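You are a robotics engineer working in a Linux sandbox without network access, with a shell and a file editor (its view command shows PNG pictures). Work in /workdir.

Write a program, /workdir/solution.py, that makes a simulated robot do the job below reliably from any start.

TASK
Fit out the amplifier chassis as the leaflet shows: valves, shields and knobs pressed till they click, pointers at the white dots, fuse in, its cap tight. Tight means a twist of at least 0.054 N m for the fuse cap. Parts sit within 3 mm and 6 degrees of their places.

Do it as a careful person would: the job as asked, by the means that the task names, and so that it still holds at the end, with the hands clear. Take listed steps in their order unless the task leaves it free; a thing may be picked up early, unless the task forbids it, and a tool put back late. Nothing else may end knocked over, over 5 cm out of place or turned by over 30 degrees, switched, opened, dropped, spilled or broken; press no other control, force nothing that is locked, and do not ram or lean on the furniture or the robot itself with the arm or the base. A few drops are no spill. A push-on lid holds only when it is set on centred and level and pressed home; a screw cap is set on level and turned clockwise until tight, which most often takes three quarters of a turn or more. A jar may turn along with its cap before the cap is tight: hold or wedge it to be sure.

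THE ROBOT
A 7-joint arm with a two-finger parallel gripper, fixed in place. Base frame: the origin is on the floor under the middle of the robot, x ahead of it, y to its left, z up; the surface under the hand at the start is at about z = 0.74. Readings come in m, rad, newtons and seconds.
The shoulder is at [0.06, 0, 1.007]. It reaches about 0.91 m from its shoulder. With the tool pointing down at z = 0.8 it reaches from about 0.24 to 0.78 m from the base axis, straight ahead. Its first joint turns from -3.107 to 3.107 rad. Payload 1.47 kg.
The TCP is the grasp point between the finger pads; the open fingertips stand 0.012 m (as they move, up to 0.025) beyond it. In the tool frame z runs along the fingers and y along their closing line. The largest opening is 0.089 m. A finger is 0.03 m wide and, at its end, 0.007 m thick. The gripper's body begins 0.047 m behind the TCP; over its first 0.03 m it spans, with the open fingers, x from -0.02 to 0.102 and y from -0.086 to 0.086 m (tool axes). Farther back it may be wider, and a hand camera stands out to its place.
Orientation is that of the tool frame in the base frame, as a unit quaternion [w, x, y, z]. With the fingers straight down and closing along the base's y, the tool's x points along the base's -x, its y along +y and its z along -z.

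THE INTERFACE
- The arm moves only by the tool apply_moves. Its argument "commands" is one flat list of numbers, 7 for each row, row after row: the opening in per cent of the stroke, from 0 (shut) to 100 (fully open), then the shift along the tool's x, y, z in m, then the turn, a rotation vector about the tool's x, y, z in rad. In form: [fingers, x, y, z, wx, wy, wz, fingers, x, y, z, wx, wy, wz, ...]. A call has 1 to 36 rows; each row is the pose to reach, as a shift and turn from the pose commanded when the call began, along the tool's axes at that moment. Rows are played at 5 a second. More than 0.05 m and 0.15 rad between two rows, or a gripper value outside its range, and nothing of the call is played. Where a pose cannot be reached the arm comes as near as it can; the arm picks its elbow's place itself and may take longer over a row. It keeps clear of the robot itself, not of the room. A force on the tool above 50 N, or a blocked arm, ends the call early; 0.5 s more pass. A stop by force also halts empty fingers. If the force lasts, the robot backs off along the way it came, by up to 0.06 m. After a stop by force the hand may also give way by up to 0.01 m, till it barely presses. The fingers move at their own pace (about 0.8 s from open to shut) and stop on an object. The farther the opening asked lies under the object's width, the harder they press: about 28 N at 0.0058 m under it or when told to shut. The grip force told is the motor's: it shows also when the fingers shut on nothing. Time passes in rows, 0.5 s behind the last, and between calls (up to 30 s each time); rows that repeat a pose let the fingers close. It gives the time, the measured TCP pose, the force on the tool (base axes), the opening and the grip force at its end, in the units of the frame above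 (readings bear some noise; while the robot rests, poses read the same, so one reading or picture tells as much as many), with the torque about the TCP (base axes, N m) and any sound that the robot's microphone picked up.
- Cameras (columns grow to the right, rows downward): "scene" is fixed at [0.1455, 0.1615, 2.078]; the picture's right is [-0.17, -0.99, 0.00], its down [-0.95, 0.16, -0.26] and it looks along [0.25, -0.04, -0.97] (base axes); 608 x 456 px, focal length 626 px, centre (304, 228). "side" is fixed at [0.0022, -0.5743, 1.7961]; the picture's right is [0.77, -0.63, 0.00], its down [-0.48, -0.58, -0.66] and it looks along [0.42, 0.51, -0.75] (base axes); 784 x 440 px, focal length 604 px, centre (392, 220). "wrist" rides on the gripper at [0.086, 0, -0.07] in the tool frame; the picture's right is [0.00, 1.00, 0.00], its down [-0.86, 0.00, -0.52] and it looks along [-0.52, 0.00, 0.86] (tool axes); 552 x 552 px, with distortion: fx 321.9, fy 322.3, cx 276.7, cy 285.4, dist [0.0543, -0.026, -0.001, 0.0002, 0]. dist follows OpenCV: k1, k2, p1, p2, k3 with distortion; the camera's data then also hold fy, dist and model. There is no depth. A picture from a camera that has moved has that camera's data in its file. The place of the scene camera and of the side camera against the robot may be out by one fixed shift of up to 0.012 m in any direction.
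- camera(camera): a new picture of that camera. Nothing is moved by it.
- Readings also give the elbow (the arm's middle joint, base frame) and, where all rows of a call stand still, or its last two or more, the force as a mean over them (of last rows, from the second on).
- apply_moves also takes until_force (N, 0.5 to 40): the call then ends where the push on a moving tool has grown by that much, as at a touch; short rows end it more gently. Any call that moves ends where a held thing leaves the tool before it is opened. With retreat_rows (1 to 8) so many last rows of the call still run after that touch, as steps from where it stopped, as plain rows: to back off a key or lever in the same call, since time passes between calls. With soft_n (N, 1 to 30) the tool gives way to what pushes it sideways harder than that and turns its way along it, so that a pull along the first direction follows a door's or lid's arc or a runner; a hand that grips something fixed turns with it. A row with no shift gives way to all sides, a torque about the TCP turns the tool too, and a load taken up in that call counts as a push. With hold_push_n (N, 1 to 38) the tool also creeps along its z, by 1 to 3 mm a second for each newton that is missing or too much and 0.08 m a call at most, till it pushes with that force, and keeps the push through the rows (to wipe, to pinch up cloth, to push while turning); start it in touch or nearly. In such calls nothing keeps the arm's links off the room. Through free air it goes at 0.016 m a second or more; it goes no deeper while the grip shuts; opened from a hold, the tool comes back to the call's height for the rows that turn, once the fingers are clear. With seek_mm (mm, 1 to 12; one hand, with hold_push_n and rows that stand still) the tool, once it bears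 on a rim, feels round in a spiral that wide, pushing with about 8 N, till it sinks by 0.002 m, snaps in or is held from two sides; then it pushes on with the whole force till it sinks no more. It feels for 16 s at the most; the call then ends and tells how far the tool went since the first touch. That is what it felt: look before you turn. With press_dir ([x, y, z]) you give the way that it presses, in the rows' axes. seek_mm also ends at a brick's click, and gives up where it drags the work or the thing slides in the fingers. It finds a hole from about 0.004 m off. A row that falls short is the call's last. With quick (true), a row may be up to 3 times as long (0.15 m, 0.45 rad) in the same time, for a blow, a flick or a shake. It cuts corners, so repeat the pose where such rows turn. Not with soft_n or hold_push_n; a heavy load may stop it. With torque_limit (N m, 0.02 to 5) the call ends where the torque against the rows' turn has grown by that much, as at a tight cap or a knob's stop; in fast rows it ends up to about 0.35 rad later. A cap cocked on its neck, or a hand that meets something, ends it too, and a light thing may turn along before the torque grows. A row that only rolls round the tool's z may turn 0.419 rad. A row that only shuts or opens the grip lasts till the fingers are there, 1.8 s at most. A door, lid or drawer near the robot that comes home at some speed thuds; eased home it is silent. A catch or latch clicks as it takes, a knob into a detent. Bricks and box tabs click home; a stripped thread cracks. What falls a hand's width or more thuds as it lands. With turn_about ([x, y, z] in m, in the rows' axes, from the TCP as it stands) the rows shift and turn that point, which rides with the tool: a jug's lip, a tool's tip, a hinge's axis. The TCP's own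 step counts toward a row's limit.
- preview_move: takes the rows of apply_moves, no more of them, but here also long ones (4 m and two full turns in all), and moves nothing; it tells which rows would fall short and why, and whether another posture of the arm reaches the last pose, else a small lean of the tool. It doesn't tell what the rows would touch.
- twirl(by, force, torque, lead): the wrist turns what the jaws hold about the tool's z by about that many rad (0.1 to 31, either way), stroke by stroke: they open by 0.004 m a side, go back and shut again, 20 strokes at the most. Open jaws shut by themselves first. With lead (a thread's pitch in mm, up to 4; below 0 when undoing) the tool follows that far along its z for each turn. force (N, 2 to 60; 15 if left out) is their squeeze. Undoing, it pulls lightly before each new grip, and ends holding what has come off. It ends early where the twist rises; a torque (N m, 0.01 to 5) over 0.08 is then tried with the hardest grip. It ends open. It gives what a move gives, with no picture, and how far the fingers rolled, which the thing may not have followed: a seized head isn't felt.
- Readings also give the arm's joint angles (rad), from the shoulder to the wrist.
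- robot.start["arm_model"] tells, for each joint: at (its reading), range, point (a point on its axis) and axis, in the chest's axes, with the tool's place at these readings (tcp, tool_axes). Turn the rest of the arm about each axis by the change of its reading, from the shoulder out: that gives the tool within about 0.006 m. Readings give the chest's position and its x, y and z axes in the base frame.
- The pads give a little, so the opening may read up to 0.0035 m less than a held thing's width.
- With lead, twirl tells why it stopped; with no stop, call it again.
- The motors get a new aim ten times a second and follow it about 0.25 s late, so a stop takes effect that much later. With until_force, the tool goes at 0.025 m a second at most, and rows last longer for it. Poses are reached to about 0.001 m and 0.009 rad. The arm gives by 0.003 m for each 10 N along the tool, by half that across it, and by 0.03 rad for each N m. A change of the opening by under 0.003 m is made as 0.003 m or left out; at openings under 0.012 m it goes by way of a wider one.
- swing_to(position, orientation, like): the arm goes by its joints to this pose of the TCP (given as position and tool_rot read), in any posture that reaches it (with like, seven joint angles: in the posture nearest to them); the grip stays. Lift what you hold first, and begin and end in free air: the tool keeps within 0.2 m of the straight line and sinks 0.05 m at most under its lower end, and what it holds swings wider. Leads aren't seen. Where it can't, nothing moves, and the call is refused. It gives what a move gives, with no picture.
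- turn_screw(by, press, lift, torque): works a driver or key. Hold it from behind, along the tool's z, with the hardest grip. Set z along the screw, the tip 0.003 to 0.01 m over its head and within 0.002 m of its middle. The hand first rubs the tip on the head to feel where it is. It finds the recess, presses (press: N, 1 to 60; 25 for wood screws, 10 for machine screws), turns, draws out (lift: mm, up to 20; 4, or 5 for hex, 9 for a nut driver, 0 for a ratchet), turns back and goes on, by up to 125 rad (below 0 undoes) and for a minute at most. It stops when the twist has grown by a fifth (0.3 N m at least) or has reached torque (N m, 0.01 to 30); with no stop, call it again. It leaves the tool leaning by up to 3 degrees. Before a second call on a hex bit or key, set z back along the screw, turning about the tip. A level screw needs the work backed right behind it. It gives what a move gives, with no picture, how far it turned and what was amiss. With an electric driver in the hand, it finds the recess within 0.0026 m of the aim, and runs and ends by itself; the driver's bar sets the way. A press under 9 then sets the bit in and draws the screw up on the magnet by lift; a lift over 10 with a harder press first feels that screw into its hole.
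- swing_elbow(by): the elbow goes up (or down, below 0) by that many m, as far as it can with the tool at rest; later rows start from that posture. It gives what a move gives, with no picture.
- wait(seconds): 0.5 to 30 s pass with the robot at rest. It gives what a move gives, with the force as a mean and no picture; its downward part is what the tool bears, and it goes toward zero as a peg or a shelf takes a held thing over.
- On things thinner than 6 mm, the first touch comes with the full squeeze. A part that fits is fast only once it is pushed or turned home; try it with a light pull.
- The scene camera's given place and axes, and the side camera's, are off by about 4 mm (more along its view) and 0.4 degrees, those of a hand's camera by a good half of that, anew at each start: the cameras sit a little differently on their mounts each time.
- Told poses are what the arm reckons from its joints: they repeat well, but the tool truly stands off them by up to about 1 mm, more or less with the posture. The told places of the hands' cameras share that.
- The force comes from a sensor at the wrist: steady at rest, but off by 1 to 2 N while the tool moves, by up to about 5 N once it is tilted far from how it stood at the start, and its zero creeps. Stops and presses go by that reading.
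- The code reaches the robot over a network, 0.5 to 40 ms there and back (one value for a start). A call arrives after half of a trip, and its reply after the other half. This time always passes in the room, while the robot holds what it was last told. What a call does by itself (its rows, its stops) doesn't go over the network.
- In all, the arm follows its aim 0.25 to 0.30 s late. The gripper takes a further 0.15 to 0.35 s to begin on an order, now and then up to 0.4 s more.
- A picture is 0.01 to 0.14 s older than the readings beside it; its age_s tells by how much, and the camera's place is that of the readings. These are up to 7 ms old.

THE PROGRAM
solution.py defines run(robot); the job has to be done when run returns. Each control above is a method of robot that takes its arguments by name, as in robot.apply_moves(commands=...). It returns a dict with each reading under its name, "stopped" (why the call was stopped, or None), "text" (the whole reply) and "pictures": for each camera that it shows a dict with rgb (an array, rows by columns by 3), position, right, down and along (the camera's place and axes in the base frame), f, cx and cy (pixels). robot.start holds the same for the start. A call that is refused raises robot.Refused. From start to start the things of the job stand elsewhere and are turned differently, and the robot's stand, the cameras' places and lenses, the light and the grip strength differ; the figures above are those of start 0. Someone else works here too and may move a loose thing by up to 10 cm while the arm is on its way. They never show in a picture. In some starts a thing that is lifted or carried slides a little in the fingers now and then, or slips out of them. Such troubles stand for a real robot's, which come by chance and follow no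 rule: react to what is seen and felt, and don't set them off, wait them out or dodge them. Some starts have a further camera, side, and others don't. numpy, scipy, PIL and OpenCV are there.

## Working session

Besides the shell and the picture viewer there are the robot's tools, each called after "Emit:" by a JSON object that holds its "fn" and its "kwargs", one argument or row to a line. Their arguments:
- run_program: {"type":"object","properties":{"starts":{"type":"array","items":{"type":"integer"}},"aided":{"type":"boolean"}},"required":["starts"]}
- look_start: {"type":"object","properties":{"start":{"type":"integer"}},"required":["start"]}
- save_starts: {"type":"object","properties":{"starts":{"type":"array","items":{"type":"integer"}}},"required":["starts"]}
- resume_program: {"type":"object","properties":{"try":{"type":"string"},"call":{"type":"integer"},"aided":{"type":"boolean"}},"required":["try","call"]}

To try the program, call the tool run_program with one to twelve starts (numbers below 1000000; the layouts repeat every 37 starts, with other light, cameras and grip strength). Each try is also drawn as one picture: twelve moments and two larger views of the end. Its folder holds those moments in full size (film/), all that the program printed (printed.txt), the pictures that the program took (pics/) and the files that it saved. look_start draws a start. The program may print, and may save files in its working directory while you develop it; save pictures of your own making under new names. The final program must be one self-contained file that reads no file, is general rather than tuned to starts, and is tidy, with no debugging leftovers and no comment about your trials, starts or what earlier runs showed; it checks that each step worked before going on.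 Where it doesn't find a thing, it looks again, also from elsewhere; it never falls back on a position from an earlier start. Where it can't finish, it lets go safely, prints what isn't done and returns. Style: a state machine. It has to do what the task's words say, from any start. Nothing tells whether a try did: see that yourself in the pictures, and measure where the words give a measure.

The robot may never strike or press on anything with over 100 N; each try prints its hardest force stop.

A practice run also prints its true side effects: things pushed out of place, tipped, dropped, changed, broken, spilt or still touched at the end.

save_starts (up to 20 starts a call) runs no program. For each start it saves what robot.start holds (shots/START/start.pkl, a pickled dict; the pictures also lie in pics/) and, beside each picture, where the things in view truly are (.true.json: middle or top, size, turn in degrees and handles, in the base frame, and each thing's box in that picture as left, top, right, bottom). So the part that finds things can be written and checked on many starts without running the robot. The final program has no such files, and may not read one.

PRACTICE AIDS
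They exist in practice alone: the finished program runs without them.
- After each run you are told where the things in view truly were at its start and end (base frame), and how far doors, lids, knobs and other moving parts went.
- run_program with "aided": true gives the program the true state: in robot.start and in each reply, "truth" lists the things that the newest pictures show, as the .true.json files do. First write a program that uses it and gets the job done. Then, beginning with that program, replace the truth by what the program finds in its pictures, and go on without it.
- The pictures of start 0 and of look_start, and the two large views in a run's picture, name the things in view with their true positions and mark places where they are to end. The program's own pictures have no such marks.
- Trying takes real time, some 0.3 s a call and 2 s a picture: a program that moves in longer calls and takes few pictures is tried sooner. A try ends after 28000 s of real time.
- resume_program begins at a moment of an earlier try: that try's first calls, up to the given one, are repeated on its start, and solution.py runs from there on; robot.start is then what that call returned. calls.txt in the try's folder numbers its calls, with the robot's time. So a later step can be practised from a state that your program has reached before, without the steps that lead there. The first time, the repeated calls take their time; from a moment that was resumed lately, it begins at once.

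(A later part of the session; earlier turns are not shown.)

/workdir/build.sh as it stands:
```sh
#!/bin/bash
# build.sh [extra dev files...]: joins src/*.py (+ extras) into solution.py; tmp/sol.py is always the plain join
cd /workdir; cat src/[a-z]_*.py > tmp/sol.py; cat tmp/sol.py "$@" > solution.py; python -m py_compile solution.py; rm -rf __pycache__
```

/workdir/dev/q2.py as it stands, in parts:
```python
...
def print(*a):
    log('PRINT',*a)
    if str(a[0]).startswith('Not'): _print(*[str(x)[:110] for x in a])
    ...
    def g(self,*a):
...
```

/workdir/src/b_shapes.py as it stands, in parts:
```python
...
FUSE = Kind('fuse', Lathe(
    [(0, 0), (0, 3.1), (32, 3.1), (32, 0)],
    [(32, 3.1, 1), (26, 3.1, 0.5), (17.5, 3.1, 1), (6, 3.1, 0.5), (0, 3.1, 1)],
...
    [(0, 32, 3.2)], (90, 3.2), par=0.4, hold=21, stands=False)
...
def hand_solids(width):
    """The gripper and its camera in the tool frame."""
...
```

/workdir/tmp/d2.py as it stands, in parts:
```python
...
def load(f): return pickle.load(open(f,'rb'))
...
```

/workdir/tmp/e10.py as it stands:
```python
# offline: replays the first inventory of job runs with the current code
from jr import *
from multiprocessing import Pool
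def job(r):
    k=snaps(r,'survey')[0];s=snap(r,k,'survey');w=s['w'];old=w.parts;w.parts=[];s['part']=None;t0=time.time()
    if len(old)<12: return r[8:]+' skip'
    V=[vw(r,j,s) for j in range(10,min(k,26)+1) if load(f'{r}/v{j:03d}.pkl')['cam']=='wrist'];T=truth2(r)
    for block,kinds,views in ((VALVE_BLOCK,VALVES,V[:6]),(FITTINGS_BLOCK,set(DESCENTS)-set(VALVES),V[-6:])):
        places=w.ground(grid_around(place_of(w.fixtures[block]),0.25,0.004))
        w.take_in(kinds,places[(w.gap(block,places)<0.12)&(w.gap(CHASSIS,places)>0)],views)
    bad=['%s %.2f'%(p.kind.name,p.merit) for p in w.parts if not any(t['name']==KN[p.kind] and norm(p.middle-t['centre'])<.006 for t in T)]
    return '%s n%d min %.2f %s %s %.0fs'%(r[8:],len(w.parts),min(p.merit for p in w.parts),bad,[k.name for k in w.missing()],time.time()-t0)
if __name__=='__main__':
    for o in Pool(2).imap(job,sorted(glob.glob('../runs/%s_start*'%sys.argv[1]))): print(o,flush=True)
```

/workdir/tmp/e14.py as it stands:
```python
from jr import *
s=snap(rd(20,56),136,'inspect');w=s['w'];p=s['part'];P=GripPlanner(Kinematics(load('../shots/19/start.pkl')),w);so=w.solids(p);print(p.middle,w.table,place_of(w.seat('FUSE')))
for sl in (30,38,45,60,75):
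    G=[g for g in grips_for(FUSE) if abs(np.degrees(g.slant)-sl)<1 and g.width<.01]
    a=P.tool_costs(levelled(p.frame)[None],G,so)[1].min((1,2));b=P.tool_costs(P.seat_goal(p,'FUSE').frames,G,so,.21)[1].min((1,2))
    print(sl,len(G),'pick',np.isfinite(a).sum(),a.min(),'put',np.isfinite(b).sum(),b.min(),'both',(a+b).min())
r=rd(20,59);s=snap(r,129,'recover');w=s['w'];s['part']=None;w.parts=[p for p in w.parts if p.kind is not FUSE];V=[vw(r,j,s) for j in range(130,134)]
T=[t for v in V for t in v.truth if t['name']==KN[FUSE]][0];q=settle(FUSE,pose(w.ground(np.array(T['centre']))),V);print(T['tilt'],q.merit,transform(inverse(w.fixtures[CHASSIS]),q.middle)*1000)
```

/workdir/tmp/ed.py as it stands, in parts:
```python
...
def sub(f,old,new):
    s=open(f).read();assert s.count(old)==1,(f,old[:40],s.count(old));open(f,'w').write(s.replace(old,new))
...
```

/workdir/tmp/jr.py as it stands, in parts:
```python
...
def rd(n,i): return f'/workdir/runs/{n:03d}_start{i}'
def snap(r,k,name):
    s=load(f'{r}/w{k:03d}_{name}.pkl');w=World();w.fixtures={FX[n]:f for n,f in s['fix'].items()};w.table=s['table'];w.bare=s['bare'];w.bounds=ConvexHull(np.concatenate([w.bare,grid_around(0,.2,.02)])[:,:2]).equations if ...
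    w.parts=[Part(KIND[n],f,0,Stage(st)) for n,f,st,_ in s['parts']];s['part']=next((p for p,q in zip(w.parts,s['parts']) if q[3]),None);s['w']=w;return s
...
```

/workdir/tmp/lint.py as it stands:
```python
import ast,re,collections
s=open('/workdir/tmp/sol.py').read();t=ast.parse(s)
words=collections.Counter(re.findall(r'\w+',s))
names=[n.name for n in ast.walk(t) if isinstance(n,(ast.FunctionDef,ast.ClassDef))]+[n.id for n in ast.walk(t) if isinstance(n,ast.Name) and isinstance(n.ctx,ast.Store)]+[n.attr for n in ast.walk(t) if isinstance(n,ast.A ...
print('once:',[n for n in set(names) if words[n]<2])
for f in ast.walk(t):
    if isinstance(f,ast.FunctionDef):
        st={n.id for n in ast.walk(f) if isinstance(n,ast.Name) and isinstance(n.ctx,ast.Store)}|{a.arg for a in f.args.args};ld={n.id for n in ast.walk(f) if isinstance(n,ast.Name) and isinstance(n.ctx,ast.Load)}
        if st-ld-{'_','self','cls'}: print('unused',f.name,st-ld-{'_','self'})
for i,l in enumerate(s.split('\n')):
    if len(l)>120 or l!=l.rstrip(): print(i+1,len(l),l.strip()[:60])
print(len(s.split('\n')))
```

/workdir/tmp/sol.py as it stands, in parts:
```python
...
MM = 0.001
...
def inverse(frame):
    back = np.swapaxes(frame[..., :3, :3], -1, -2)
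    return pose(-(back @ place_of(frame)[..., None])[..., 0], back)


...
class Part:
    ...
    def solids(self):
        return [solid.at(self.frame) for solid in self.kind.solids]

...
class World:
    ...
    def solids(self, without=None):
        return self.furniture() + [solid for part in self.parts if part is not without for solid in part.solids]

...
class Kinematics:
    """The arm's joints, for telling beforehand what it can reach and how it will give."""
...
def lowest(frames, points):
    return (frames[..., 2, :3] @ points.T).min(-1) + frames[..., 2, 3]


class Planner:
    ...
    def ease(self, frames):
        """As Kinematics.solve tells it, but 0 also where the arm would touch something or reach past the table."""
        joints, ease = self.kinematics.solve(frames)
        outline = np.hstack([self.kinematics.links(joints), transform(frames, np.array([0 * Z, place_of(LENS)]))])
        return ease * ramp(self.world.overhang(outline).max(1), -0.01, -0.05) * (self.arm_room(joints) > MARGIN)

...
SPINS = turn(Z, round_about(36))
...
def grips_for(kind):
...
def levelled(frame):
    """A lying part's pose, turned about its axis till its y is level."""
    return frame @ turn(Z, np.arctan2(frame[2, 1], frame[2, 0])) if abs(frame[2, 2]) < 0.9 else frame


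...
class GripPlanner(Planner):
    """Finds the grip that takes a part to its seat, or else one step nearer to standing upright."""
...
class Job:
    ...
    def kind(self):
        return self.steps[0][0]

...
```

```bash
cd /workdir && cat src/g_grip.py; cat tmp/ed.py tmp/jr.py
```

```text
# ------------------------------------------------------------------------------------ gripping

SPINS = turn(Z, round_about(36))


@dataclass
class Grip:
    """A way to hold a part. frame: the part's pose in the tool frame. gape: the opening to come and go with."""
    frame: np.ndarray
    width: float
    gape: float
    cost: float

    @property
    def slant(self):
        return angle_between(axis_of(self.frame), -Z)


def side_grips(kind, low, high, radius):
    """Grips across one cylinder of a part, from any slant; a corner of each pad bites past its axis."""
    tip = fingertip(2 * radius)
    slant, side, bite, height = combinations(
        np.radians([0, 15, 30, 38, 45, 60, 75, 90, 105, 120, 135, 150, 180]), (-1, 1),
        np.array([2.5, 7, 8.5, 11, 15.5, 22]) * MM, np.linspace(0, kind.length + 0.014, 18))
    frames, height = turn(Y, np.pi - side * slant), np.where(np.cos(slant) < 0, kind.length - height, height)
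    deeper = vec(side * np.cos(slant), 0, np.sin(slant))
    corner = vec(15.5 * MM * np.sign(deeper[:, 0]), 0, tip)
    frames[:, :3, 3] = corner - deeper * bite[:, None] - axis_of(frames) * height[:, None]
    heights = np.linspace(low, high, 60)
    spine = transform(frames, vec(z=heights))
    held = (abs(spine[..., 0]) < 15 * MM) & (abs(spine[..., 2] - tip + 19.5 * MM) < 18.5 * MM)
    contact, wanted = held.mean(1) * (high - low), min(0.02, 0.85 * (high - low))
    cost = (0.5 * slant + 4 * ramp(contact, wanted, 0) + abs(heights[held.argmax(1)] / MM - kind.hold) / 25
            + 2 * ramp(bite / MM, 10, 0) + abs(bite / MM - 15.5) / 20)
    usable = np.flatnonzero(contact > min(0.4 * wanted, 7 * MM))
    points = np.concatenate([part_points(kind) + Z * margin for margin in (-1.5 * MM, 1.5 * MM)])
    usable = usable[clearance(frames[usable], points, hand_solids(2 * radius)) > -0.2 * MM]
    return [Grip(frames[k], 2 * radius, 2 * kind.radius + 6 * MM, cost[k]) for k in usable]


@functools.cache
def grips_for(kind):
    """All grips worth trying, the best first: across the part, or end to end."""
    grips = [grip for cylinder in kind.bulk[-kind.grips:] for grip in side_grips(kind, *np.array(cylinder) * MM)]
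    if kind.length < OPEN - 0.012:
        aside, bite, side = combinations(np.arange(-12, 13, 4), (2.5, 5, 8), (-1, 1))
        frames = (shift(aside * MM, 0, fingertip(kind.length) - bite * MM) @ turn(X, side * np.pi / 2)
                  @ shift(z=-kind.length / 2))
        grips += [Grip(frame, kind.length, kind.length + 8 * MM, cost)
                  for frame, cost in zip(frames, 5.5 + abs(aside) / 12 - bite / 4)]
    return sorted(grips, key=lambda grip: grip.cost)


def levelled(frame):
    """A lying part's pose, turned about its axis till its y is level."""
    return frame @ turn(Z, np.arctan2(frame[2, 1], frame[2, 0])) if abs(frame[2, 2]) < 0.9 else frame


@dataclass
class Goal:
    """Poses at which a part may be let go, with their costs, and the grips that will do for them."""
    stage: Stage
    frames: np.ndarray
    costs: np.ndarray
    slant: float = np.pi
    keyed: bool = False


@dataclass
class Transfer:
    """How a part is taken from where it is to a goal: the grip and the tool's poses at both ends."""
    grip: Grip
    pick: np.ndarray
    put: np.ndarray
    goal: Goal
    cost: float


class GripPlanner(Planner):
    """Finds the grip that takes a part to its seat, or else one step nearer to standing upright."""

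    def __init__(self, kinematics, world):
        super().__init__(kinematics, world)
        self.failed = []

    def strain(self, frames, widths, solids, slope=0.45):
        """The cost of each tool pose, from how near the hand comes to things and the arm to its limits."""
        cost = np.full(len(frames), np.inf)
        corners = np.concatenate([solid.corners() for width in widths for solid in hand_solids(width)])
        floor = lowest(frames, corners) - self.world.table
        alive = np.flatnonzero((frames[:, 2, 2] < -0.42) & (abs(frames[:, 2, 1]) < slope) & (floor > 0.5 * MM))
        for points, far in ((corners, MM), (np.concatenate([hand_points(widths[-1]), corners]), 0.012)):
            room = np.vstack([gaps(frames[alive], points, solids, far), floor[alive]])
            alive, room = alive[room.min(0) > 0.5 * MM], room[:, room.min(0) > 0.5 * MM]
        if len(alive):
            ease = np.min([self.ease(frames[alive]), self.ease(self.above(frames[alive], corners)),
                           self.kinematics.solve(shift(z=0.07) @ frames[alive])[1] + 0.2], 0)
            risk = (8 * np.exp(-room / (1.5 * MM)) + ramp(room, 0.012, 0)).sum(0)
            for tool in self.failed:
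                risk += 5 * ramp(norm(step_between(tool, frames[alive]) * (1, 1, 1, 0.04, 0.04, 0)), 0.02, 0.005)
            cost[alive] = np.where(ease > 0.1, risk + 2 * (1 - ease) + 4 * abs(frames[alive, 2, 1]), np.inf)
        return cost

    def tool_costs(self, frames, grips, solids, slope=0.45):
        """Tool poses and their costs, by grip, by pose of the part, and by spin about its axis."""
        tools = frames[:, None] @ SPINS @ inverse(np.array([grip.frame for grip in grips]))[:, None, None]
        costs = self.strain(tools.reshape(-1, 4, 4), (grips[0].width, grips[0].gape), solids, slope)
        return tools, costs.reshape(tools.shape[:3])

    def completed(self, grip, picks, pick_costs, goal, solids):
        """The best transfer to a goal that begins with one of these picks."""
        puts, costs = (column[0] for column in self.tool_costs(goal.frames, [grip], solids, 0.21))
        costs += grip.cost + goal.costs[:, None] + (pick_costs if goal.keyed else pick_costs.min())
        where, spin = np.unravel_index(costs.argmin(), costs.shape)
        return Transfer(grip, picks[spin if goal.keyed else pick_costs.argmin()], puts[where, spin], goal, costs.min())

    def transfer(self, part, seat):
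        """The cheapest transfer that brings the part on toward its seat, or None."""
        solids, best = self.world.solids(part), Transfer(None, None, None, None, np.inf)
        rests = [goal for goal in self.resting_goals(part)[0 if part.kind.stands else 1:] if goal.stage > part.stage]
        for goal in [self.seat_goal(part, seat)] + rests:
            queue = [grip for grip in grips_for(part.kind) if grip.slant < goal.slant + 0.01]
            while queue and queue[0].cost + goal.costs.min() < best.cost:
                grips = [grip for grip in queue[:24] if grip.width == queue[0].width]
                queue = [grip for grip in queue[:24] if grip.width != queue[0].width] + queue[24:]
                picks, pick_costs = self.tool_costs(levelled(part.frame)[None], grips, solids)
                for grip, pick, pick_cost in zip(grips, picks[:, 0], pick_costs[:, 0]):
                    if grip.cost + pick_cost.min() + goal.costs.min() < best.cost - 0.05:
                        plan = self.completed(grip, pick, pick_cost, goal, solids)
                        best = plan if plan.cost < best.cost else best
        return best if best.grip else None

    def way_to_let_go(self, part, grip):
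        """The transfer that sets a part down as it is held."""
        plan = min((self.completed(grip, [None], np.zeros(1), goal, self.world.solids(part))
                    for goal in self.resting_goals(part)), key=lambda plan: plan.cost)
        if plan.cost == np.inf:
            raise Trouble(f'no way to set the {part.kind.name} down')
        return plan

    def free_spot(self, without=None):
        """A bare place on the table, the headings toward which the hand can best lean there, and their costs."""
        bare, solids, headings = self.world.bare, self.world.solids(without), round_about(16)
        reach = norm((bare - self.kinematics.shoulder)[:, :2])
        places, reach = bare[abs(reach - 0.44) < 0.17], reach[abs(reach - 0.44) < 0.17]
        around = cKDTree(bare).query_ball_point(places, 0.11, return_length=True) / (np.pi * 11 ** 2)
        room = np.min([solid.distance(places) for solid in solids], 0)
        costs = 20 * (1 - around) + 3 * ramp(room, 0.12, 0.05) + 3 * ramp(reach, 0.5, 0.6)
        best = np.argsort(costs)[:400:8]
        if not len(best):
            raise Trouble('no free place on the table')
        leans = turn(Y, np.radians([60, 35])) @ DOWN @ turn(Z, [0, np.pi]) @ shift(z=-0.055)
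        tools = pose(places[best])[:, None, None] @ turn(Z, headings)[:, None] @ leans
        strains = np.minimum(self.strain(tools.reshape(-1, 4, 4), [0.07], solids), 9).reshape(tools.shape[:3]).sum(2)
        spot = np.argmin(costs[best] + np.sort(strains)[:, :6].mean(1))
        return places[best[spot]], headings[np.argsort(strains[spot])[:6]], np.sort(strains[spot])[:6]

    def seat_goal(self, part, seat):
        descent = DESCENTS[part.kind]
        return Goal(Stage.SET_IN, self.world.seat(seat, descent.lowest)[None], np.zeros(1), np.radians(descent.slant),
                    keyed=part.kind in KNOBS)

    def resting_goals(self, part):
        """Standing and lying at a free spot."""
        (spot, headings, strains), drops = self.free_spot(part), np.array([0, 2, 4, 6])
        stand = Goal(Stage.STOOD_UP, pose(spot + vec(z=drops * MM)), 3 + 0.1 * drops ** 2, np.radians(60))
        lie = Goal(Stage.LAID_OUT, lying(part.kind, spot + vec(z=drops[:2] * MM), headings),
                   7 + np.add.outer(0.3 * drops[:2], 0.5 * (strains - strains[0])).ravel())
        return [stand, lie]

    def widest(self, tool, grip, part):
        """The opening to come and go with: wider than the grip needs, where there is room."""
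        widths = np.minimum(grip.gape + np.array([12, 8, 4, 0]) * MM, OPEN)
        rooms = [gaps(tool[None], hand_points(width), self.world.solids(part), 5 * MM) for width in widths]
        return next(width for width, room in zip(widths, rooms) if (room > rooms[-1] - 0.3 * MM).all())

    def upright_hand(self, frame, width, part):
        """Poses of the hand pointing down with its fingertips at the frame, by spin, and their costs."""
        tools = frame @ SPINS @ DOWN @ shift(z=-fingertip(width))
        tools = pose(place_of(frame), self.kinematics.within_reach(tools)[:, :3, :3]) @ shift(z=-fingertip(width))
        return tools, self.strain(tools, [width + 0.008 * (width > 0)], self.world.solids(part))

    def ways_out(self, part):
        """The straight, free moves that would bring a lying part to where it can be gripped, the best first."""
        solids, frame = self.world.solids(part), levelled(part.frame)
        lengths = np.array([0, 5, 10, 18, 28, 40, 55, 70, 85, 100, 120, 140, 160, 180, 200]) * MM
        moves = rotate(turn(Z, round_about(48)), vec(lengths))
        rooms = gaps((pose(moves + Z * 2 * MM) @ frame).reshape(-1, 4, 4), part_points(part.kind), solids, MM)
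        free = (rooms > np.minimum(rooms[:, :1], 0) - 1.5 * MM).all(0).reshape(moves.shape[:2])
        ground = self.world.ground(part.middle + moves)
        free &= ground[..., 2] == ground[0, 0, 2]
        bare_ahead = cKDTree(self.world.bare).query(ground + 0.03 * unit(moves))[0] < 0.01
        free &= (ground[..., 2] > self.world.table) | bare_ahead
        moves = moves[:, 1:][np.logical_and.accumulate(free[:, 1:], 1)]
        square = [grip for grip in grips_for(part.kind) if abs(grip.slant - tilt_of(frame)) < 0.22
                  and Part(part.kind, grip.frame).middle[2] + part.kind.rest[1] * MM > fingertip(grip.width)]
        families = [[grip for grip in square if grip.width == width] for width in {grip.width for grip in square}]
        efforts = 30 * norm(moves) + 100 * abs(moves @ axis_of(frame, 1))
        moves, efforts, costs = moves[np.argsort(efforts)], np.sort(efforts), np.zeros(0)
        while len(costs) < len(moves) and (costs < 4.5).sum() < 3:
            frames = pose(moves[len(costs):][:30]) @ frame
            picks = [self.tool_costs(frames, grips[::len(grips) // 24 * 2 + 1], solids)[1].min((0, 2)) + grips[0].cost
                     for grips in families]
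            costs = np.append(costs, np.min(picks, 0))
        return moves[np.argsort(costs + efforts[:len(costs)])[:np.isfinite(costs).sum()]]

    def shove(self, part):
        """Two poses between which shut fingertips drag and roll a hemmed-in part along a way out, and its pose then."""
        solids, body = self.world.solids(part), part.kind.solids[-1]
        frame = levelled(part.frame) @ body.frame @ turn(Y, np.pi / 2)
        spin, along, aside, yaw, side, lean = combinations(
            (-0.2, -0.1, 0, 0.1, 0.2), np.array([-0.5, 0, 0.5]) * body.half[2], np.linspace(-0.92, 0.92, 7),
            (-0.3, 0, 0.3), round_about(4), (-0.4, -0.2, 0, 0.2, 0.4))
        brim = (5 + 8 * abs(np.sin(side))) * MM
        aside = aside * brim
        faces = frame @ turn(X, spin) @ shift(along, aside, body.half[0])
        tools = faces @ turn(Z, yaw + side) @ DOWN @ turn(X, lean) @ shift(z=-fingertip(0))
        costs = 8 * abs(spin) + 50 * (abs(along) + abs(aside)) + 2 * abs(yaw) + 5 * abs(np.cos(side))
        costs += self.strain(tools, [0], solids)
        best = np.argsort(costs)[:min(np.isfinite(costs).sum(), 200)]
        for move in self.ways_out(part) if len(best) and abs(part.frame[2, 2]) < 0.5 else ():
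            roll = move @ axis_of(frame, 1) + 1e-9
            shares = np.minimum((np.sign(roll) * brim[best] - aside[best]) / roll, 1)
            strokes = shares[:, None] * (move + roll * axis_of(faces[best], 1))
            ways = pose(np.linspace(0, strokes, int(norm(move) / 0.025) + 3)) @ tools[best]
            strains = self.strain(ways[1:].reshape(-1, 4, 4), [0], solids).reshape(-1, len(best))
            total = costs[best] + 2 / shares + strains.max(0)
            total[shares * norm(move) < 4.5 * MM] = np.inf
            if total.min() < np.inf:
                return *ways[[0, -1], total.argmin()], pose(move * shares[total.argmin()]) @ part.frame
        raise Trouble(f'no way to get at the {part.kind.name}')


import os;os.chdir('/workdir')
def sub(f,old,new):
    s=open(f).read();assert s.count(old)==1,(f,old[:40],s.count(old));open(f,'w').write(s.replace(old,new))
def between(f,a,b,new):
    s=open(f).read();i=s.index(a);j=s.index(b,i) if b else len(s);open(f,'w').write(s[:i]+new+s[j:])
A,B,C,D,E,F,G,H,J=['src/'+n for n in sorted(os.listdir('src')) if n.endswith('.py')]
# helpers for job runs
from d2 import *
KIND={k.name:k for k in KN}
def rd(n,i): return f'/workdir/runs/{n:03d}_start{i}'
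def snap(r,k,name):
    s=load(f'{r}/w{k:03d}_{name}.pkl');w=World();w.fixtures={FX[n]:f for n,f in s['fix'].items()};w.table=s['table'];w.bare=s['bare'];w.bounds=ConvexHull(np.concatenate([w.bare,grid_around(0,.2,.02)])[:,:2]).equations if len(w.bare) else w.bounds
    w.parts=[Part(KIND[n],f,0,Stage(st)) for n,f,st,_ in s['parts']];s['part']=next((p for p,q in zip(w.parts,s['parts']) if q[3]),None);s['w']=w;return s
def snaps(r,name): return [int(f.split('/w')[-1][:3]) for f in sorted(glob.glob(f'{r}/w???_{name}.pkl'))]
def vw(r,k,s):
    d=pic(r,k);v=mk(d,s['grey'],s['mount']).shade(s['w'].solids(s['part']));v.truth=d['truth'];v.width=d['width'];return v
```

```bash
cd /workdir && cat > tmp/p1.py <<'E'
from ed import *
sub(G,"np.array([2.5, 7, 8.5, 11, 15.5, 22]) * MM, np.linspace(0, kind.length + 0.014, 18))",
 "np.array([min(2.5, 0.55 * radius / MM), 7, 8.5, 11, 15.5, 22]) * MM, np.linspace(0, kind.length + 0.014, 18))")
E
cd tmp && python p1.py && cd .. && ./build.sh && python tmp/lint.py; cd tmp && time python e14.py; grep -n "DESCENTS" -A10 ../src/b_shapes.py | head -40
```

```text
once: ['choose', 'screw', 'recover', 'set_down', 'withdraw', '__post_init__', 'press', 'align']
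1995
[ 0.63 -0.05  0.74] 0.739575459985051 [0.24 0.25 0.79]
30 122 pick 0 inf put 32 0.6610386423841962 both inf
38 130 pick 0 inf put 28 0.44931360922080366 both inf
45 136 pick 0 inf put 22 0.46044968578928736 both inf
60 148 pick 0 inf put 12 0.7125362258605509 both inf
75 160 pick 0 inf put 0 inf both inf
0 1.2889436265596979 [58.15 52.29 71.18]
208:DESCENTS = {SMALL_VALVE: Descent(13, 11, 2, 1, 2.5, 60), BROWN_VALVE: Descent(17, 15, 8, 1, 3, 60),
209-            BLACK_VALVE: Descent(17, 15, 8, 1, 3, 60), SHIELD: Descent(63, 4.5, 1, 0, 1, 15),
210-            RED_KNOB: Descent(18, 9, 4, 2, 1.8, 15), CREAM_KNOB: Descent(18, 9, 4, 2, 1.8, 15),
211-            FUSE: Descent(14, 3.5, -4, -10, 1.5, 45), CAP: Descent(26, 7.7, 3, 3, 1.1, 15)}
212-
213-PLATE = 55
214-SEATS = {name: vec(x, y, PLATE) * MM for name, (x, y) in {
215-    'V1': (-122, -6), 'V2': (-61, -6), 'V3': (0, -6), 'V4': (63, -2), 'V5': (126, -2), 'V6': (0, 60),
216-    'VOLUME': (-122, -64), 'TONE': (-61, -64), 'FUSE': (126, -64)}.items()}
217-LEAFLET_STEPS = [(SMALL_VALVE, 'V1'), (SMALL_VALVE, 'V2'), (SMALL_VALVE, 'V3'), (SHIELD, 'V1'), (SHIELD, 'V2'),
218-                 (BROWN_VALVE, 'V6'), (BLACK_VALVE, 'V4'), (BLACK_VALVE, 'V5'), (RED_KNOB, 'VOLUME'),
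real	0m4.703s
user	0m5.659s
sys	0m0.274s
```

```bash
cd /workdir/tmp && cat > e15.py <<'E'
from jr import *
s=snap(rd(20,56),136,'inspect');w=s['w'];p=s['part'];P=GripPlanner(Kinematics(load('../shots/19/start.pkl')),w);so=w.solids(p)
np.set_printoptions(precision=4,suppress=True);print(p.frame,w.table,FUSE.rest,FUSE.bulk,FUSE.length)
for sl in (30,38,45,60,75,90):
    G=[g for g in grips_for(FUSE) if abs(np.degrees(g.slant)-sl)<1 and g.width<.01]
    tools=(levelled(p.frame)[None][:,None]@SPINS@inverse(np.array([g.frame for g in G]))[:,None,None]).reshape(-1,4,4)
    corners=np.concatenate([so_.corners() for wd in (G[0].width,G[0].gape) for so_ in hand_solids(wd)])
    fl=lowest(tools,corners)-w.table;m=(tools[:,2,2]<-.42)&(abs(tools[:,2,1])<.45)
    a=m&(fl>.0005)
    print(sl,len(G),m.sum(),fl[m].max()*1000,a.sum(),P.ease(tools[a]).max() if a.any() else None)
E
python e15.py; grep -n "^FUSE" -B1 -A4 ../src/b_shapes.py; grep -n "def hand_solids" -A22 ../src/*.py | cut -d- -f3-
```

```text
[[-0.     -1.     -0.0015  0.6304]
 [ 0.     -0.0015  1.     -0.0656]
 [-1.      0.      0.      0.7428]
 [ 0.      0.      0.      1.    ]] 0.739575459985051 (90, 3.2) [(0, 32, 3.2)] 0.032
30 122 610 -3.9150827045209002 0 None
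38 130 650 -3.941703975299582 0 None
45 136 680 -3.9627515215280296 0 None
60 148 740 -3.999329091302628 0 None
75 160 800 -4.022322712911808 0 None
90 180 900 1.2098345909582475 30 1.0
193-RED_KNOB, CREAM_KNOB = knob('red knob', RED), knob('cream knob', CREAM)
194:FUSE = Kind('fuse', Lathe(
195-    [(0, 0), (0, 3.1), (32, 3.1), (32, 0)],
196-    [(32, 3.1, 1), (26, 3.1, 0.5), (17.5, 3.1, 1), (6, 3.1, 0.5), (0, 3.1, 1)],
197-    [(0, 0, STEEL, 1), (14.5, 16.5, AMBER, 1), (32, 32, STEEL, 1)]),
198-    [(0, 32, 3.2)], (90, 3.2), par=0.4, hold=21, stands=False)
../src/b_shapes.py:255:def hand_solids(width):
    """The gripper and its camera in the tool frame."""
    h, t = width / 2 / MM, fingertip(width) / MM
    solids = [Solid.box((-26, 26), (-52, 52), (-70, -47)), Solid.box((-38, 38), (-52, 52), (-150, -70)),
              Solid.box((-58, -30), (-17, 17), (-125, -88)), Solid.box((72, 108), (-14, 14), (-125, -70)),
              Solid.box((38, 72), (-14, 14), (-150, -100))]
    for side in (-1, 1):
        solids += [Solid.box((-x, x), (side * y0, side * y1), z) for x, y0, y1, z in (
            (15.5, h, h + 7, (t - 11, t)), (15.5, h, h + 13, (t - 42, t - 11)), (15.5, h, h + 21, (t - 60, t - 42)),
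            (8, h + 13, h + 34, (t - 70, t - 48)), (8, h + 20, 56 + 0.7 * h, (-90, -40)))]
    return solids
```

```bash
cd /workdir && cat > tmp/p1.py <<'E'
from ed import *
sub(G,"0.55 * radius / MM)","0.72 * radius / MM)")
sub(G,"contact > min(0.4 * wanted, 7 * MM))","contact > min(0.4 * wanted, 0.7 * radius, 7 * MM))")
E
cd tmp && python p1.py && cd .. && ./build.sh && python tmp/lint.py; cd tmp && time python e14.py; cat e6.py
```

```text
once: ['press', 'set_down', '__post_init__', 'choose', 'screw', 'recover', 'align', 'withdraw']
1995
[ 0.63 -0.05  0.74] 0.739575459985051 [0.24 0.25 0.79]
30 162 pick 12 6.476959118189503 put 56 0.14491985525388518 both 6.909451974229788
38 168 pick 10 6.310515388733883 put 52 0.20250278220753143 both 7.349622888164269
45 156 pick 0 inf put 40 0.212012415584567 both inf
60 192 pick 22 6.114723056001879 put 20 0.7125362258605509 both inf
75 200 pick 24 6.194305406072757 put 0 inf both inf
0 1.2889436265596979 [58.15 52.29 71.18]
# offline: plans the whole job's transfers for the non-upright parts
from jr import *
from multiprocessing import Pool
def job(r):
    n=int(r.split('start')[1]);s=snap(r,snaps(r,'choose')[0],'choose');w=s['w'];P=GripPlanner(Kinematics(load('../shots/%d/start.pkl'%n)),w);out='%d:'%n;t0=time.time()
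    for kind,seat in LEAFLET_STEPS:
        ps=[p for p in w.parts if p.kind is kind and p.stage<Stage.HOME]
        if not ps: continue
        p=max(ps,key=lambda p:(p.upright,-norm(p.middle)))
        if not p.upright:
            out+=' |'+kind.name[:3]
            for _ in range(7):
                t=P.transfer(p,seat)
                if not t:
                    try: p.frame=P.shove(p)[2];out+=' sh';continue
                    except Trouble: out+=' NONE';break
                out+=' %s%.0f'%(t.goal.stage.name[:2],t.cost);p.frame,p.stage=t.put@t.grip.frame,t.goal.stage
                if p.stage is Stage.SET_IN: break
        p.frame,p.stage=w.seat(seat,DESCENTS[kind].home),Stage.HOME
    return out+' %.0fs'%(time.time()-t0)
if __name__=='__main__':
    R={int(r.split('start')[1]):r for r in sorted(glob.glob('../runs/01[45678]_start*')) if snaps(r,'choose') and int(r.split('start')[1])<37}
    for o in Pool(2).imap(job,[R[k] for k in sorted(R) if len(sys.argv)<2 or str(k) in sys.argv]): print(o,flush=True)
real	0m6.831s
user	0m8.460s
sys	0m0.325s
```

```bash
cd /workdir && ./build.sh && diff solution.py tmp/sol.py && grep -n "0.72 \* radius\|0.7 \* radius" solution.py; cd tmp && time timeout 560 python e10.py '01[4568]' | grep -v "n12 .* \[\] \[\]"
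```

```text
1214:        np.array([min(2.5, 0.72 * radius / MM), 7, 8.5, 11, 15.5, 22]) * MM, np.linspace(0, kind.length + 0.014, 18))
1225:    usable = np.flatnonzero(contact > min(0.4 * wanted, 0.7 * radius, 7 * MM))
014_start1 skip
015_start16 skip
real	6m8.714s
user	11m41.348s
sys	0m2.205s
```

Emit:
{"fn": "run_program", "kwargs": {
  "starts": [200,201,202,203,204,205,206],
  "aided": false
}}

```text
start 200: the program ran to its end; ended at 1035 s after 558 calls; force stops 2, the hardest at 50 N; side effects: none; picture: runs/021_start200/film.png
truly, at the start (base frame, m): amplifier chassis middle [0.398, 0.429, 0.796], turned -140.0 degrees; amplifier fuse middle [0.551, 0.22, 0.761], turned -45.0 degrees; small valve middle [0.357, 0.619, 0.751], turned 38.0 degrees; small valve middle [0.198, 0.672, 0.784], turned -41.0 degrees; small valve middle [0.209, 0.577, 0.784], turned -41.0 degrees; valve shield middle [0.642, 0.309, 0.787], turned -45.0 degrees; valve shield middle [0.691, 0.259, 0.787], turned -45.0 degrees; black output valve middle [0.24, 0.721, 0.795], turned -41.0 degrees; black output valve middle [0.156, 0.622, 0.795], turned -41.0 degrees; brown rectifier valve middle [0.251, 0.626, 0.792], turned -41.0 degrees; red knob middle [0.645, 0.214, 0.766], turned 5.0 degrees; cream knob middle [0.596, 0.263, 0.766], turned -115.0 degrees; fuse cap middle [0.548, 0.175, 0.767], turned -16.0 degrees; valve block middle [0.225, 0.649, 0.751], turned -41.0 degrees
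truly, at the end (base frame, m): amplifier chassis middle [0.398, 0.429, 0.796], turned -140.0 degrees; amplifier fuse middle [0.261, 0.396, 0.801], turned -92.0 degrees; small valve middle [0.394, 0.433, 0.825], turned 146.0 degrees; small valve middle [0.441, 0.472, 0.825], turned 179.0 degrees; small valve middle [0.487, 0.512, 0.825], turned -169.0 degrees; valve shield middle [0.487, 0.512, 0.827], turned 176.0 degrees; valve shield middle [0.441, 0.473, 0.827], turned 166.0 degrees; black output valve middle [0.301, 0.348, 0.842], turned -39.0 degrees; black output valve middle [0.349, 0.389, 0.842], turned -139.0 degrees; brown rectifier valve middle [0.437, 0.383, 0.839], turned -139.0 degrees; red knob middle [0.45, 0.556, 0.807], turned -141.0 degrees; cream knob middle [0.403, 0.517, 0.807], turned -141.0 degrees; fuse cap middle [0.261, 0.396, 0.81], turned -135.0 degrees; valve block middle [0.225, 0.649, 0.751], turned -41.0 degrees
Done: the small valve at V1.
Done: the small valve at V2.
Done: the small valve at V3.
Done: the shield at V1.
Done: the shield at V2.
Done: the brown valve at V6.
Done: the black valve at V4.
Done: the black valve at V5.
Done: the red knob at VOLUME.
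Done: the cream knob at TONE.
Done: the fuse at FUSE.
Done: the fuse cap at FUSE.

start 201: the program ran to its end; ended at 1209 s after 653 calls; force stops 1, the hardest at 50 N; side effects: none; picture: runs/021_start201/film.png
truly, at the start (base frame, m): amplifier chassis middle [0.455, 0.502, 0.796], turned -46.0 degrees; amplifier fuse middle [0.539, 0.25, 0.761], turned -48.0 degrees; small valve middle [0.331, 0.673, 0.751], turned -125.0 degrees; small valve middle [0.18, 0.689, 0.784], turned -45.0 degrees; small valve middle [0.239, 0.576, 0.751], turned -133.0 degrees; valve shield middle [0.634, 0.334, 0.787], turned -48.0 degrees; valve shield middle [0.722, 0.311, 0.754], turned -137.0 degrees; black output valve middle [0.226, 0.735, 0.795], turned -45.0 degrees; black output valve middle [0.06, 0.658, 0.756], turned 165.0 degrees; brown rectifier valve middle [0.23, 0.64, 0.792], turned -45.0 degrees; red knob middle [0.632, 0.239, 0.766], turned 2.0 degrees; cream knob middle [0.585, 0.291, 0.766], turned -118.0 degrees; fuse cap middle [0.538, 0.176, 0.751], turned 21.0 degrees; fittings block middle [0.609, 0.265, 0.748], turned -48.0 degrees
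truly, at the end (base frame, m): amplifier chassis middle [0.455, 0.502, 0.796], turned -46.0 degrees; small valve middle [0.45, 0.497, 0.825], turned -84.0 degrees; small valve middle [0.366, 0.586, 0.826], turned -86.0 degrees; small valve middle [0.408, 0.541, 0.825], turned -68.0 degrees; valve shield middle [0.366, 0.585, 0.827], turned 109.0 degrees; valve shield middle [0.408, 0.541, 0.827], turned 137.0 degrees; black output valve middle [0.497, 0.454, 0.842], turned 30.0 degrees; black output valve middle [0.54, 0.409, 0.842], turned -115.0 degrees; brown rectifier valve middle [0.498, 0.543, 0.839], turned -45.0 degrees; red knob middle [0.324, 0.545, 0.807], turned -50.0 degrees; cream knob middle [0.366, 0.501, 0.807], turned -47.0 degrees; fuse cap middle [0.496, 0.366, 0.81], turned 15.0 degrees; fittings block middle [0.609, 0.265, 0.748], turned -48.0 degrees
Done: the small valve at V1.
Done: the small valve at V2.
Done: the small valve at V3.
Done: the shield at V1.
Done: the shield at V2.
Done: the brown valve at V6.
Done: the black valve at V4.
Done: the black valve at V5.
Done: the red knob at VOLUME.
Done: the cream knob at TONE.
Done: the fuse at FUSE.
Done: the fuse cap at FUSE.

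start 202: the program ran to its end; ended at 1130 s after 613 calls; force stops 1, the hardest at 50 N; side effects: none; picture: runs/021_start202/film.png
truly, at the start (base frame, m): amplifier chassis middle [0.485, 0.0, 0.796], turned -90.0 degrees; small valve middle [0.592, 0.216, 0.751], turned -16.0 degrees; small valve middle [0.467, 0.323, 0.784], turned -91.0 degrees; small valve middle [0.391, 0.202, 0.751], turned 159.0 degrees; valve shield middle [0.525, -0.202, 0.764], turned 99.0 degrees; valve shield middle [0.56, -0.319, 0.787], turned -81.0 degrees; black output valve middle [0.648, 0.282, 0.755], turned -96.0 degrees; black output valve middle [0.402, 0.324, 0.795], turned -91.0 degrees; brown rectifier valve middle [0.466, 0.253, 0.792], turned -91.0 degrees; red knob middle [0.496, -0.329, 0.766], turned -31.0 degrees; cream knob middle [0.485, -0.26, 0.766], turned -151.0 degrees; fuse cap middle [0.382, -0.346, 0.751], turned -159.0 degrees; valve block middle [0.467, 0.288, 0.751], turned -91.0 degrees; amplifier leaflet middle [0.768, -0.056, 0.873], turned -74.0 degrees
truly, at the end (base frame, m): amplifier chassis middle [0.485, 0.0, 0.796], turned -90.0 degrees; small valve middle [0.479, 0.0, 0.825], turned -43.0 degrees; small valve middle [0.479, 0.122, 0.825], turned -131.0 degrees; small valve middle [0.479, 0.061, 0.825], turned -115.0 degrees; valve shield middle [0.479, 0.061, 0.827], turned -120.0 degrees; valve shield middle [0.479, 0.122, 0.827], turned 171.0 degrees; black output valve middle [0.483, -0.126, 0.842], turned -5.0 degrees; black output valve middle [0.483, -0.063, 0.842], turned -90.0 degrees; brown rectifier valve middle [0.545, 0.0, 0.839], turned -90.0 degrees; red knob middle [0.421, 0.122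, 0.807], turned -89.0 degrees; cream knob middle [0.421, 0.061, 0.807], turned -93.0 degrees; fuse cap middle [0.421, -0.126, 0.81], turned -157.0 degrees; fittings block middle [0.491, -0.295, 0.748], turned -81.0 degrees; amplifier leaflet middle [0.768, -0.056, 0.873], turned -74.0 degrees
Done: the small valve at V1.
Done: the small valve at V2.
Done: the small valve at V3.
Done: the shield at V1.
Done: the shield at V2.
Done: the brown valve at V6.
Done: the black valve at V4.
Done: the black valve at V5.
Done: the red knob at VOLUME.
Done: the cream knob at TONE.
Done: the fuse at FUSE.
Done: the fuse cap at FUSE.

start 203: the program ran to its end; ended at 1332 s after 708 calls; force stops 0; side effects: none; picture: runs/021_start203/film.png
truly, at the start (base frame, m): amplifier chassis middle [0.377, 0.388, 0.796], turned -131.0 degrees; amplifier fuse middle [0.519, 0.175, 0.761], turned -45.0 degrees; small valve middle [0.32, 0.586, 0.751], turned -134.0 degrees; small valve middle [0.173, 0.642, 0.784], turned -44.0 degrees; small valve middle [0.178, 0.546, 0.784], turned -44.0 degrees; valve shield middle [0.631, 0.343, 0.754], turned 68.0 degrees; valve shield middle [0.658, 0.216, 0.787], turned -45.0 degrees; black output valve middle [0.218, 0.688, 0.795], turned -44.0 degrees; black output valve middle [0.056, 0.61, 0.756], turned 146.0 degrees; brown rectifier valve middle [0.223, 0.593, 0.792], turned -44.0 degrees; red knob middle [0.612, 0.169, 0.766], turned 5.0 degrees; cream knob middle [0.519, 0.27, 0.751], turned -138.0 degrees; fuse cap middle [0.568, 0.126, 0.767], turned -45.0 degrees; fittings block middle [0.587, 0.194, 0.748], turned -45.0 degrees
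truly, at the end (base frame, m): amplifier chassis middle [0.377, 0.388, 0.796], turned -131.0 degrees; amplifier fuse middle [0.246, 0.335, 0.801], turned -71.0 degrees; small valve middle [0.372, 0.392, 0.825], turned 121.0 degrees; small valve middle [0.412, 0.438, 0.825], turned 179.0 degrees; small valve middle [0.452, 0.485, 0.825], turned -161.0 degrees; valve shield middle [0.412, 0.438, 0.827], turned -31.0 degrees; valve shield middle [0.452, 0.485, 0.827], turned 179.0 degrees; black output valve middle [0.334, 0.342, 0.842], turned 179.0 degrees; black output valve middle [0.293, 0.295, 0.842], turned 118.0 degrees; brown rectifier valve middle [0.422, 0.349, 0.839], turned -131.0 degrees; red knob middle [0.409, 0.523, 0.807], turned -130.0 degrees; cream knob middle [0.369, 0.476, 0.807], turned -133.0 degrees; fuse cap middle [0.246, 0.335, 0.81], turned -152.0 degrees; valve block middle [0.198, 0.617, 0.751], turned -44.0 degrees
Done: the small valve at V1.
Done: the small valve at V2.
Done: the small valve at V3.
Done: the shield at V1.
pick: the shield is not where it was seen
Done: the shield at V2.
Done: the brown valve at V6.
Done: the black valve at V4.
Done: the black valve at V5.
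Done: the red knob at VOLUME.
Done: the cream knob at TONE.
Done: the fuse at FUSE.
Done: the fuse cap at FUSE.

start 204: the program ran to its end; ended at 1218 s after 640 calls; force stops 2, the hardest at 50 N; side effects: none; picture: runs/021_start204/film.png
truly, at the start (base frame, m): amplifier chassis middle [0.361, 0.33, 0.796], turned -119.0 degrees; amplifier fuse middle [0.489, 0.162, 0.761], turned -52.0 degrees; small valve middle [0.278, 0.561, 0.751], turned 48.0 degrees; small valve middle [0.133, 0.59, 0.784], turned -47.0 degrees; small valve middle [0.198, 0.465, 0.751], turned -135.0 degrees; valve shield middle [0.683, 0.353, 0.754], turned 33.0 degrees; valve shield middle [0.632, 0.186, 0.787], turned -52.0 degrees; black output valve middle [0.18, 0.635, 0.795], turned -47.0 degrees; black output valve middle [0.046, 0.452, 0.756], turned -141.0 degrees; brown rectifier valve middle [0.181, 0.539, 0.792], turned -47.0 degrees; red knob middle [0.581, 0.146, 0.766], turned -2.0 degrees; cream knob middle [0.538, 0.201, 0.766], turned -122.0 degrees; fuse cap middle [0.431, 0.092, 0.751], turned -149.0 degrees; valve block middle [0.157, 0.565, 0.751], turned -47.0 degrees
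truly, at the end (base frame, m): amplifier chassis middle [0.361, 0.33, 0.796], turned -119.0 degrees; amplifier fuse middle [0.244, 0.251, 0.801], turned -59.0 degrees; small valve middle [0.356, 0.333, 0.825], turned 171.0 degrees; small valve middle [0.416, 0.439, 0.825], turned -159.0 degrees; small valve middle [0.386, 0.386, 0.825], turned 172.0 degrees; valve shield middle [0.386, 0.386, 0.827], turned -110.0 degrees; valve shield middle [0.416, 0.439, 0.827], turned -151.0 degrees; black output valve middle [0.329, 0.276, 0.842], turned -119.0 degrees; black output valve middle [0.298, 0.22, 0.842], turned 123.0 degrees; brown rectifier valve middle [0.414, 0.3, 0.84], turned -120.0 degrees; red knob middle [0.365, 0.467, 0.807], turned -119.0 degrees; cream knob middle [0.335, 0.414, 0.807], turned -119.0 degrees; fuse cap middle [0.244, 0.251, 0.81], turned -130.0 degrees; valve block middle [0.157, 0.565, 0.751], turned -47.0 degrees; fittings block middle [0.56, 0.173, 0.748], turned -52.0 degrees
Done: the small valve at V1.
Done: the small valve at V2.
pick: the small valve is not where it was seen
The small valve is not where it was; looking for it.
Done: the small valve at V3.
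Done: the shield at V1.
Done: the shield at V2.
Done: the brown valve at V6.
Done: the black valve at V4.
Done: the black valve at V5.
Done: the red knob at VOLUME.
Done: the cream knob at TONE.
Done: the fuse at FUSE.
Done: the fuse cap at FUSE.

start 205: the program ran to its end; ended at 1189 s after 624 calls; force stops 1, the hardest at 50 N; side effects: none; picture: runs/021_start205/film.png
truly, at the start (base frame, m): amplifier chassis middle [0.387, 0.398, 0.796], turned 74.0 degrees; amplifier fuse middle [0.535, 0.187, 0.761], turned -52.0 degrees; small valve middle [0.328, 0.667, 0.75], turned 32.0 degrees; small valve middle [0.184, 0.627, 0.784], turned -49.0 degrees; small valve middle [0.18, 0.532, 0.784], turned -49.0 degrees; valve shield middle [0.691, 0.279, 0.764], turned 38.0 degrees; valve shield middle [0.678, 0.211, 0.787], turned -52.0 degrees; black output valve middle [0.234, 0.67, 0.795], turned -49.0 degrees; black output valve middle [0.075, 0.569, 0.755], turned -133.0 degrees; brown rectifier valve middle [0.23, 0.574, 0.792], turned -49.0 degrees; red knob middle [0.627, 0.171, 0.766], turned -2.0 degrees; cream knob middle [0.584, 0.226, 0.766], turned -122.0 degrees; fuse cap middle [0.57, 0.098, 0.767], turned -115.0 degrees; valve block middle [0.207, 0.601, 0.751], turned -49.0 degrees; fittings block middle [0.605, 0.198, 0.748], turned -52.0 degrees
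truly, at the end (base frame, m): amplifier chassis middle [0.387, 0.398, 0.796], turned 74.0 degrees; small valve middle [0.393, 0.396, 0.825], turned 98.0 degrees; small valve middle [0.376, 0.338, 0.825], turned 59.0 degrees; small valve middle [0.359, 0.279, 0.825], turned 63.0 degrees; valve shield middle [0.376, 0.338, 0.827], turned -116.0 degrees; valve shield middle [0.358, 0.279, 0.827], turned 42.0 degrees; black output valve middle [0.406, 0.458, 0.842], turned 50.0 degrees; black output valve middle [0.423, 0.519, 0.843], turned -12.0 degrees; brown rectifier valve middle [0.329, 0.415, 0.839], turned 118.0 degrees; red knob middle [0.414, 0.263, 0.807], turned 74.0 degrees; cream knob middle [0.431, 0.321, 0.807], turned 74.0 degrees; fuse cap middle [0.484, 0.501, 0.81], turned 0.0 degrees; fittings block middle [0.605, 0.198, 0.748], turned -52.0 degrees; valve block middle [0.207, 0.601, 0.751], turned -49.0 degrees
Done: the small valve at V1.
Done: the small valve at V2.
Done: the small valve at V3.
Done: the shield at V1.
Done: the shield at V2.
Done: the brown valve at V6.
Done: the black valve at V4.
Done: the black valve at V5.
Done: the red knob at VOLUME.
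Done: the cream knob at TONE.
Done: the fuse at FUSE.
Done: the fuse cap at FUSE.

start 206: the program ran to its end; ended at 1175 s after 639 calls; force stops 1, the hardest at 50 N; side effects: none; picture: runs/021_start206/film.png
truly, at the start (base frame, m): amplifier chassis middle [0.369, 0.441, 0.796], turned -155.0 degrees; amplifier fuse middle [0.49, 0.222, 0.761], turned -45.0 degrees; small valve middle [0.26, 0.681, 0.784], turned -49.0 degrees; small valve middle [0.165, 0.692, 0.784], turned -49.0 degrees; small valve middle [0.205, 0.565, 0.751], turned -152.0 degrees; valve shield middle [0.569, 0.346, 0.77], turned 149.0 degrees; valve shield middle [0.629, 0.262, 0.787], turned -45.0 degrees; black output valve middle [0.214, 0.734, 0.795], turned -49.0 degrees; black output valve middle [0.116, 0.649, 0.795], turned -49.0 degrees; brown rectifier valve middle [0.211, 0.639, 0.792], turned -49.0 degrees; red knob middle [0.583, 0.216, 0.766], turned 5.0 degrees; cream knob middle [0.493, 0.361, 0.75], turned 116.0 degrees; fuse cap middle [0.551, 0.115, 0.751], turned 10.0 degrees; valve block middle [0.188, 0.665, 0.751], turned -49.0 degrees
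truly, at the end (base frame, m): amplifier chassis middle [0.369, 0.441, 0.796], turned -155.0 degrees; amplifier fuse middle [0.228, 0.445, 0.801], turned -96.0 degrees; small valve middle [0.421, 0.472, 0.825], turned -75.0 degrees; small valve middle [0.477, 0.497, 0.825], turned -95.0 degrees; small valve middle [0.366, 0.446, 0.825], turned 100.0 degrees; valve shield middle [0.421, 0.472, 0.827], turned -5.0 degrees; valve shield middle [0.477, 0.497, 0.827], turned 141.0 degrees; black output valve middle [0.253, 0.389, 0.842], turned -76.0 degrees; black output valve middle [0.311, 0.415, 0.842], turned -155.0 degrees; brown rectifier valve middle [0.394, 0.386, 0.839], turned -155.0 degrees; red knob middle [0.452, 0.55, 0.807], turned -156.0 degrees; cream knob middle [0.397, 0.524, 0.807], turned -156.0 degrees; fuse cap middle [0.227, 0.446, 0.81], turned -3.0 degrees; valve block middle [0.188, 0.665, 0.751], turned -49.0 degrees
Done: the small valve at V1.
Done: the small valve at V2.
Done: the small valve at V3.
Done: the shield at V1.
Done: the shield at V2.
Done: the brown valve at V6.
Done: the black valve at V4.
Done: the black valve at V5.
Done: the red knob at VOLUME.
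Done: the cream knob at TONE.
Done: the fuse at FUSE.
Done: the fuse cap at FUSE.
```

```bash
cd /workdir && cp solution.py dev/sol_021.py && ls runs/021_start201 && head -c 600 runs/021_start201/calls.txt; grep -il "leant\|thud\|crack" runs/021_start*/*.txt; grep -i -h "stop" runs/021_start20*/calls.txt | sed 's/[0-9.]\+/N/g' | sort | uniq -c | sort -rn | head
```

```text
calls.txt
film
film.png
pics
printed.txt
solution.py
1 0.1 s camera
2 0.1 s camera
3 3.4 s apply_moves
4 4.8 s swing_to
5 4.8 s camera
6 6.8 s apply_moves
7 6.8 s camera
8 8.5 s apply_moves
9 8.5 s camera
10 10.3 s apply_moves
11 11.5 s swing_to
12 11.5 s camera
13 13.4 s apply_moves
14 13.4 s camera
15 15.2 s apply_moves
16 15.2 s camera
17 15.5 s camera
18 28.6 s apply_moves
19 28.6 s camera
20 32.0 s apply_moves
21 35.1 s apply_moves
22 35.1 s camera
23 37.0 s apply_moves
24 37.1 s camera
25 40.0 s apply_moves
26 40.0 s camera
27 42.5 s apply_moves
28 42.5 s camera
29 45.2 s apply_moves
30 46.5 s swing_to
31 46.5 s camera
32 49.3 s apply_move
```

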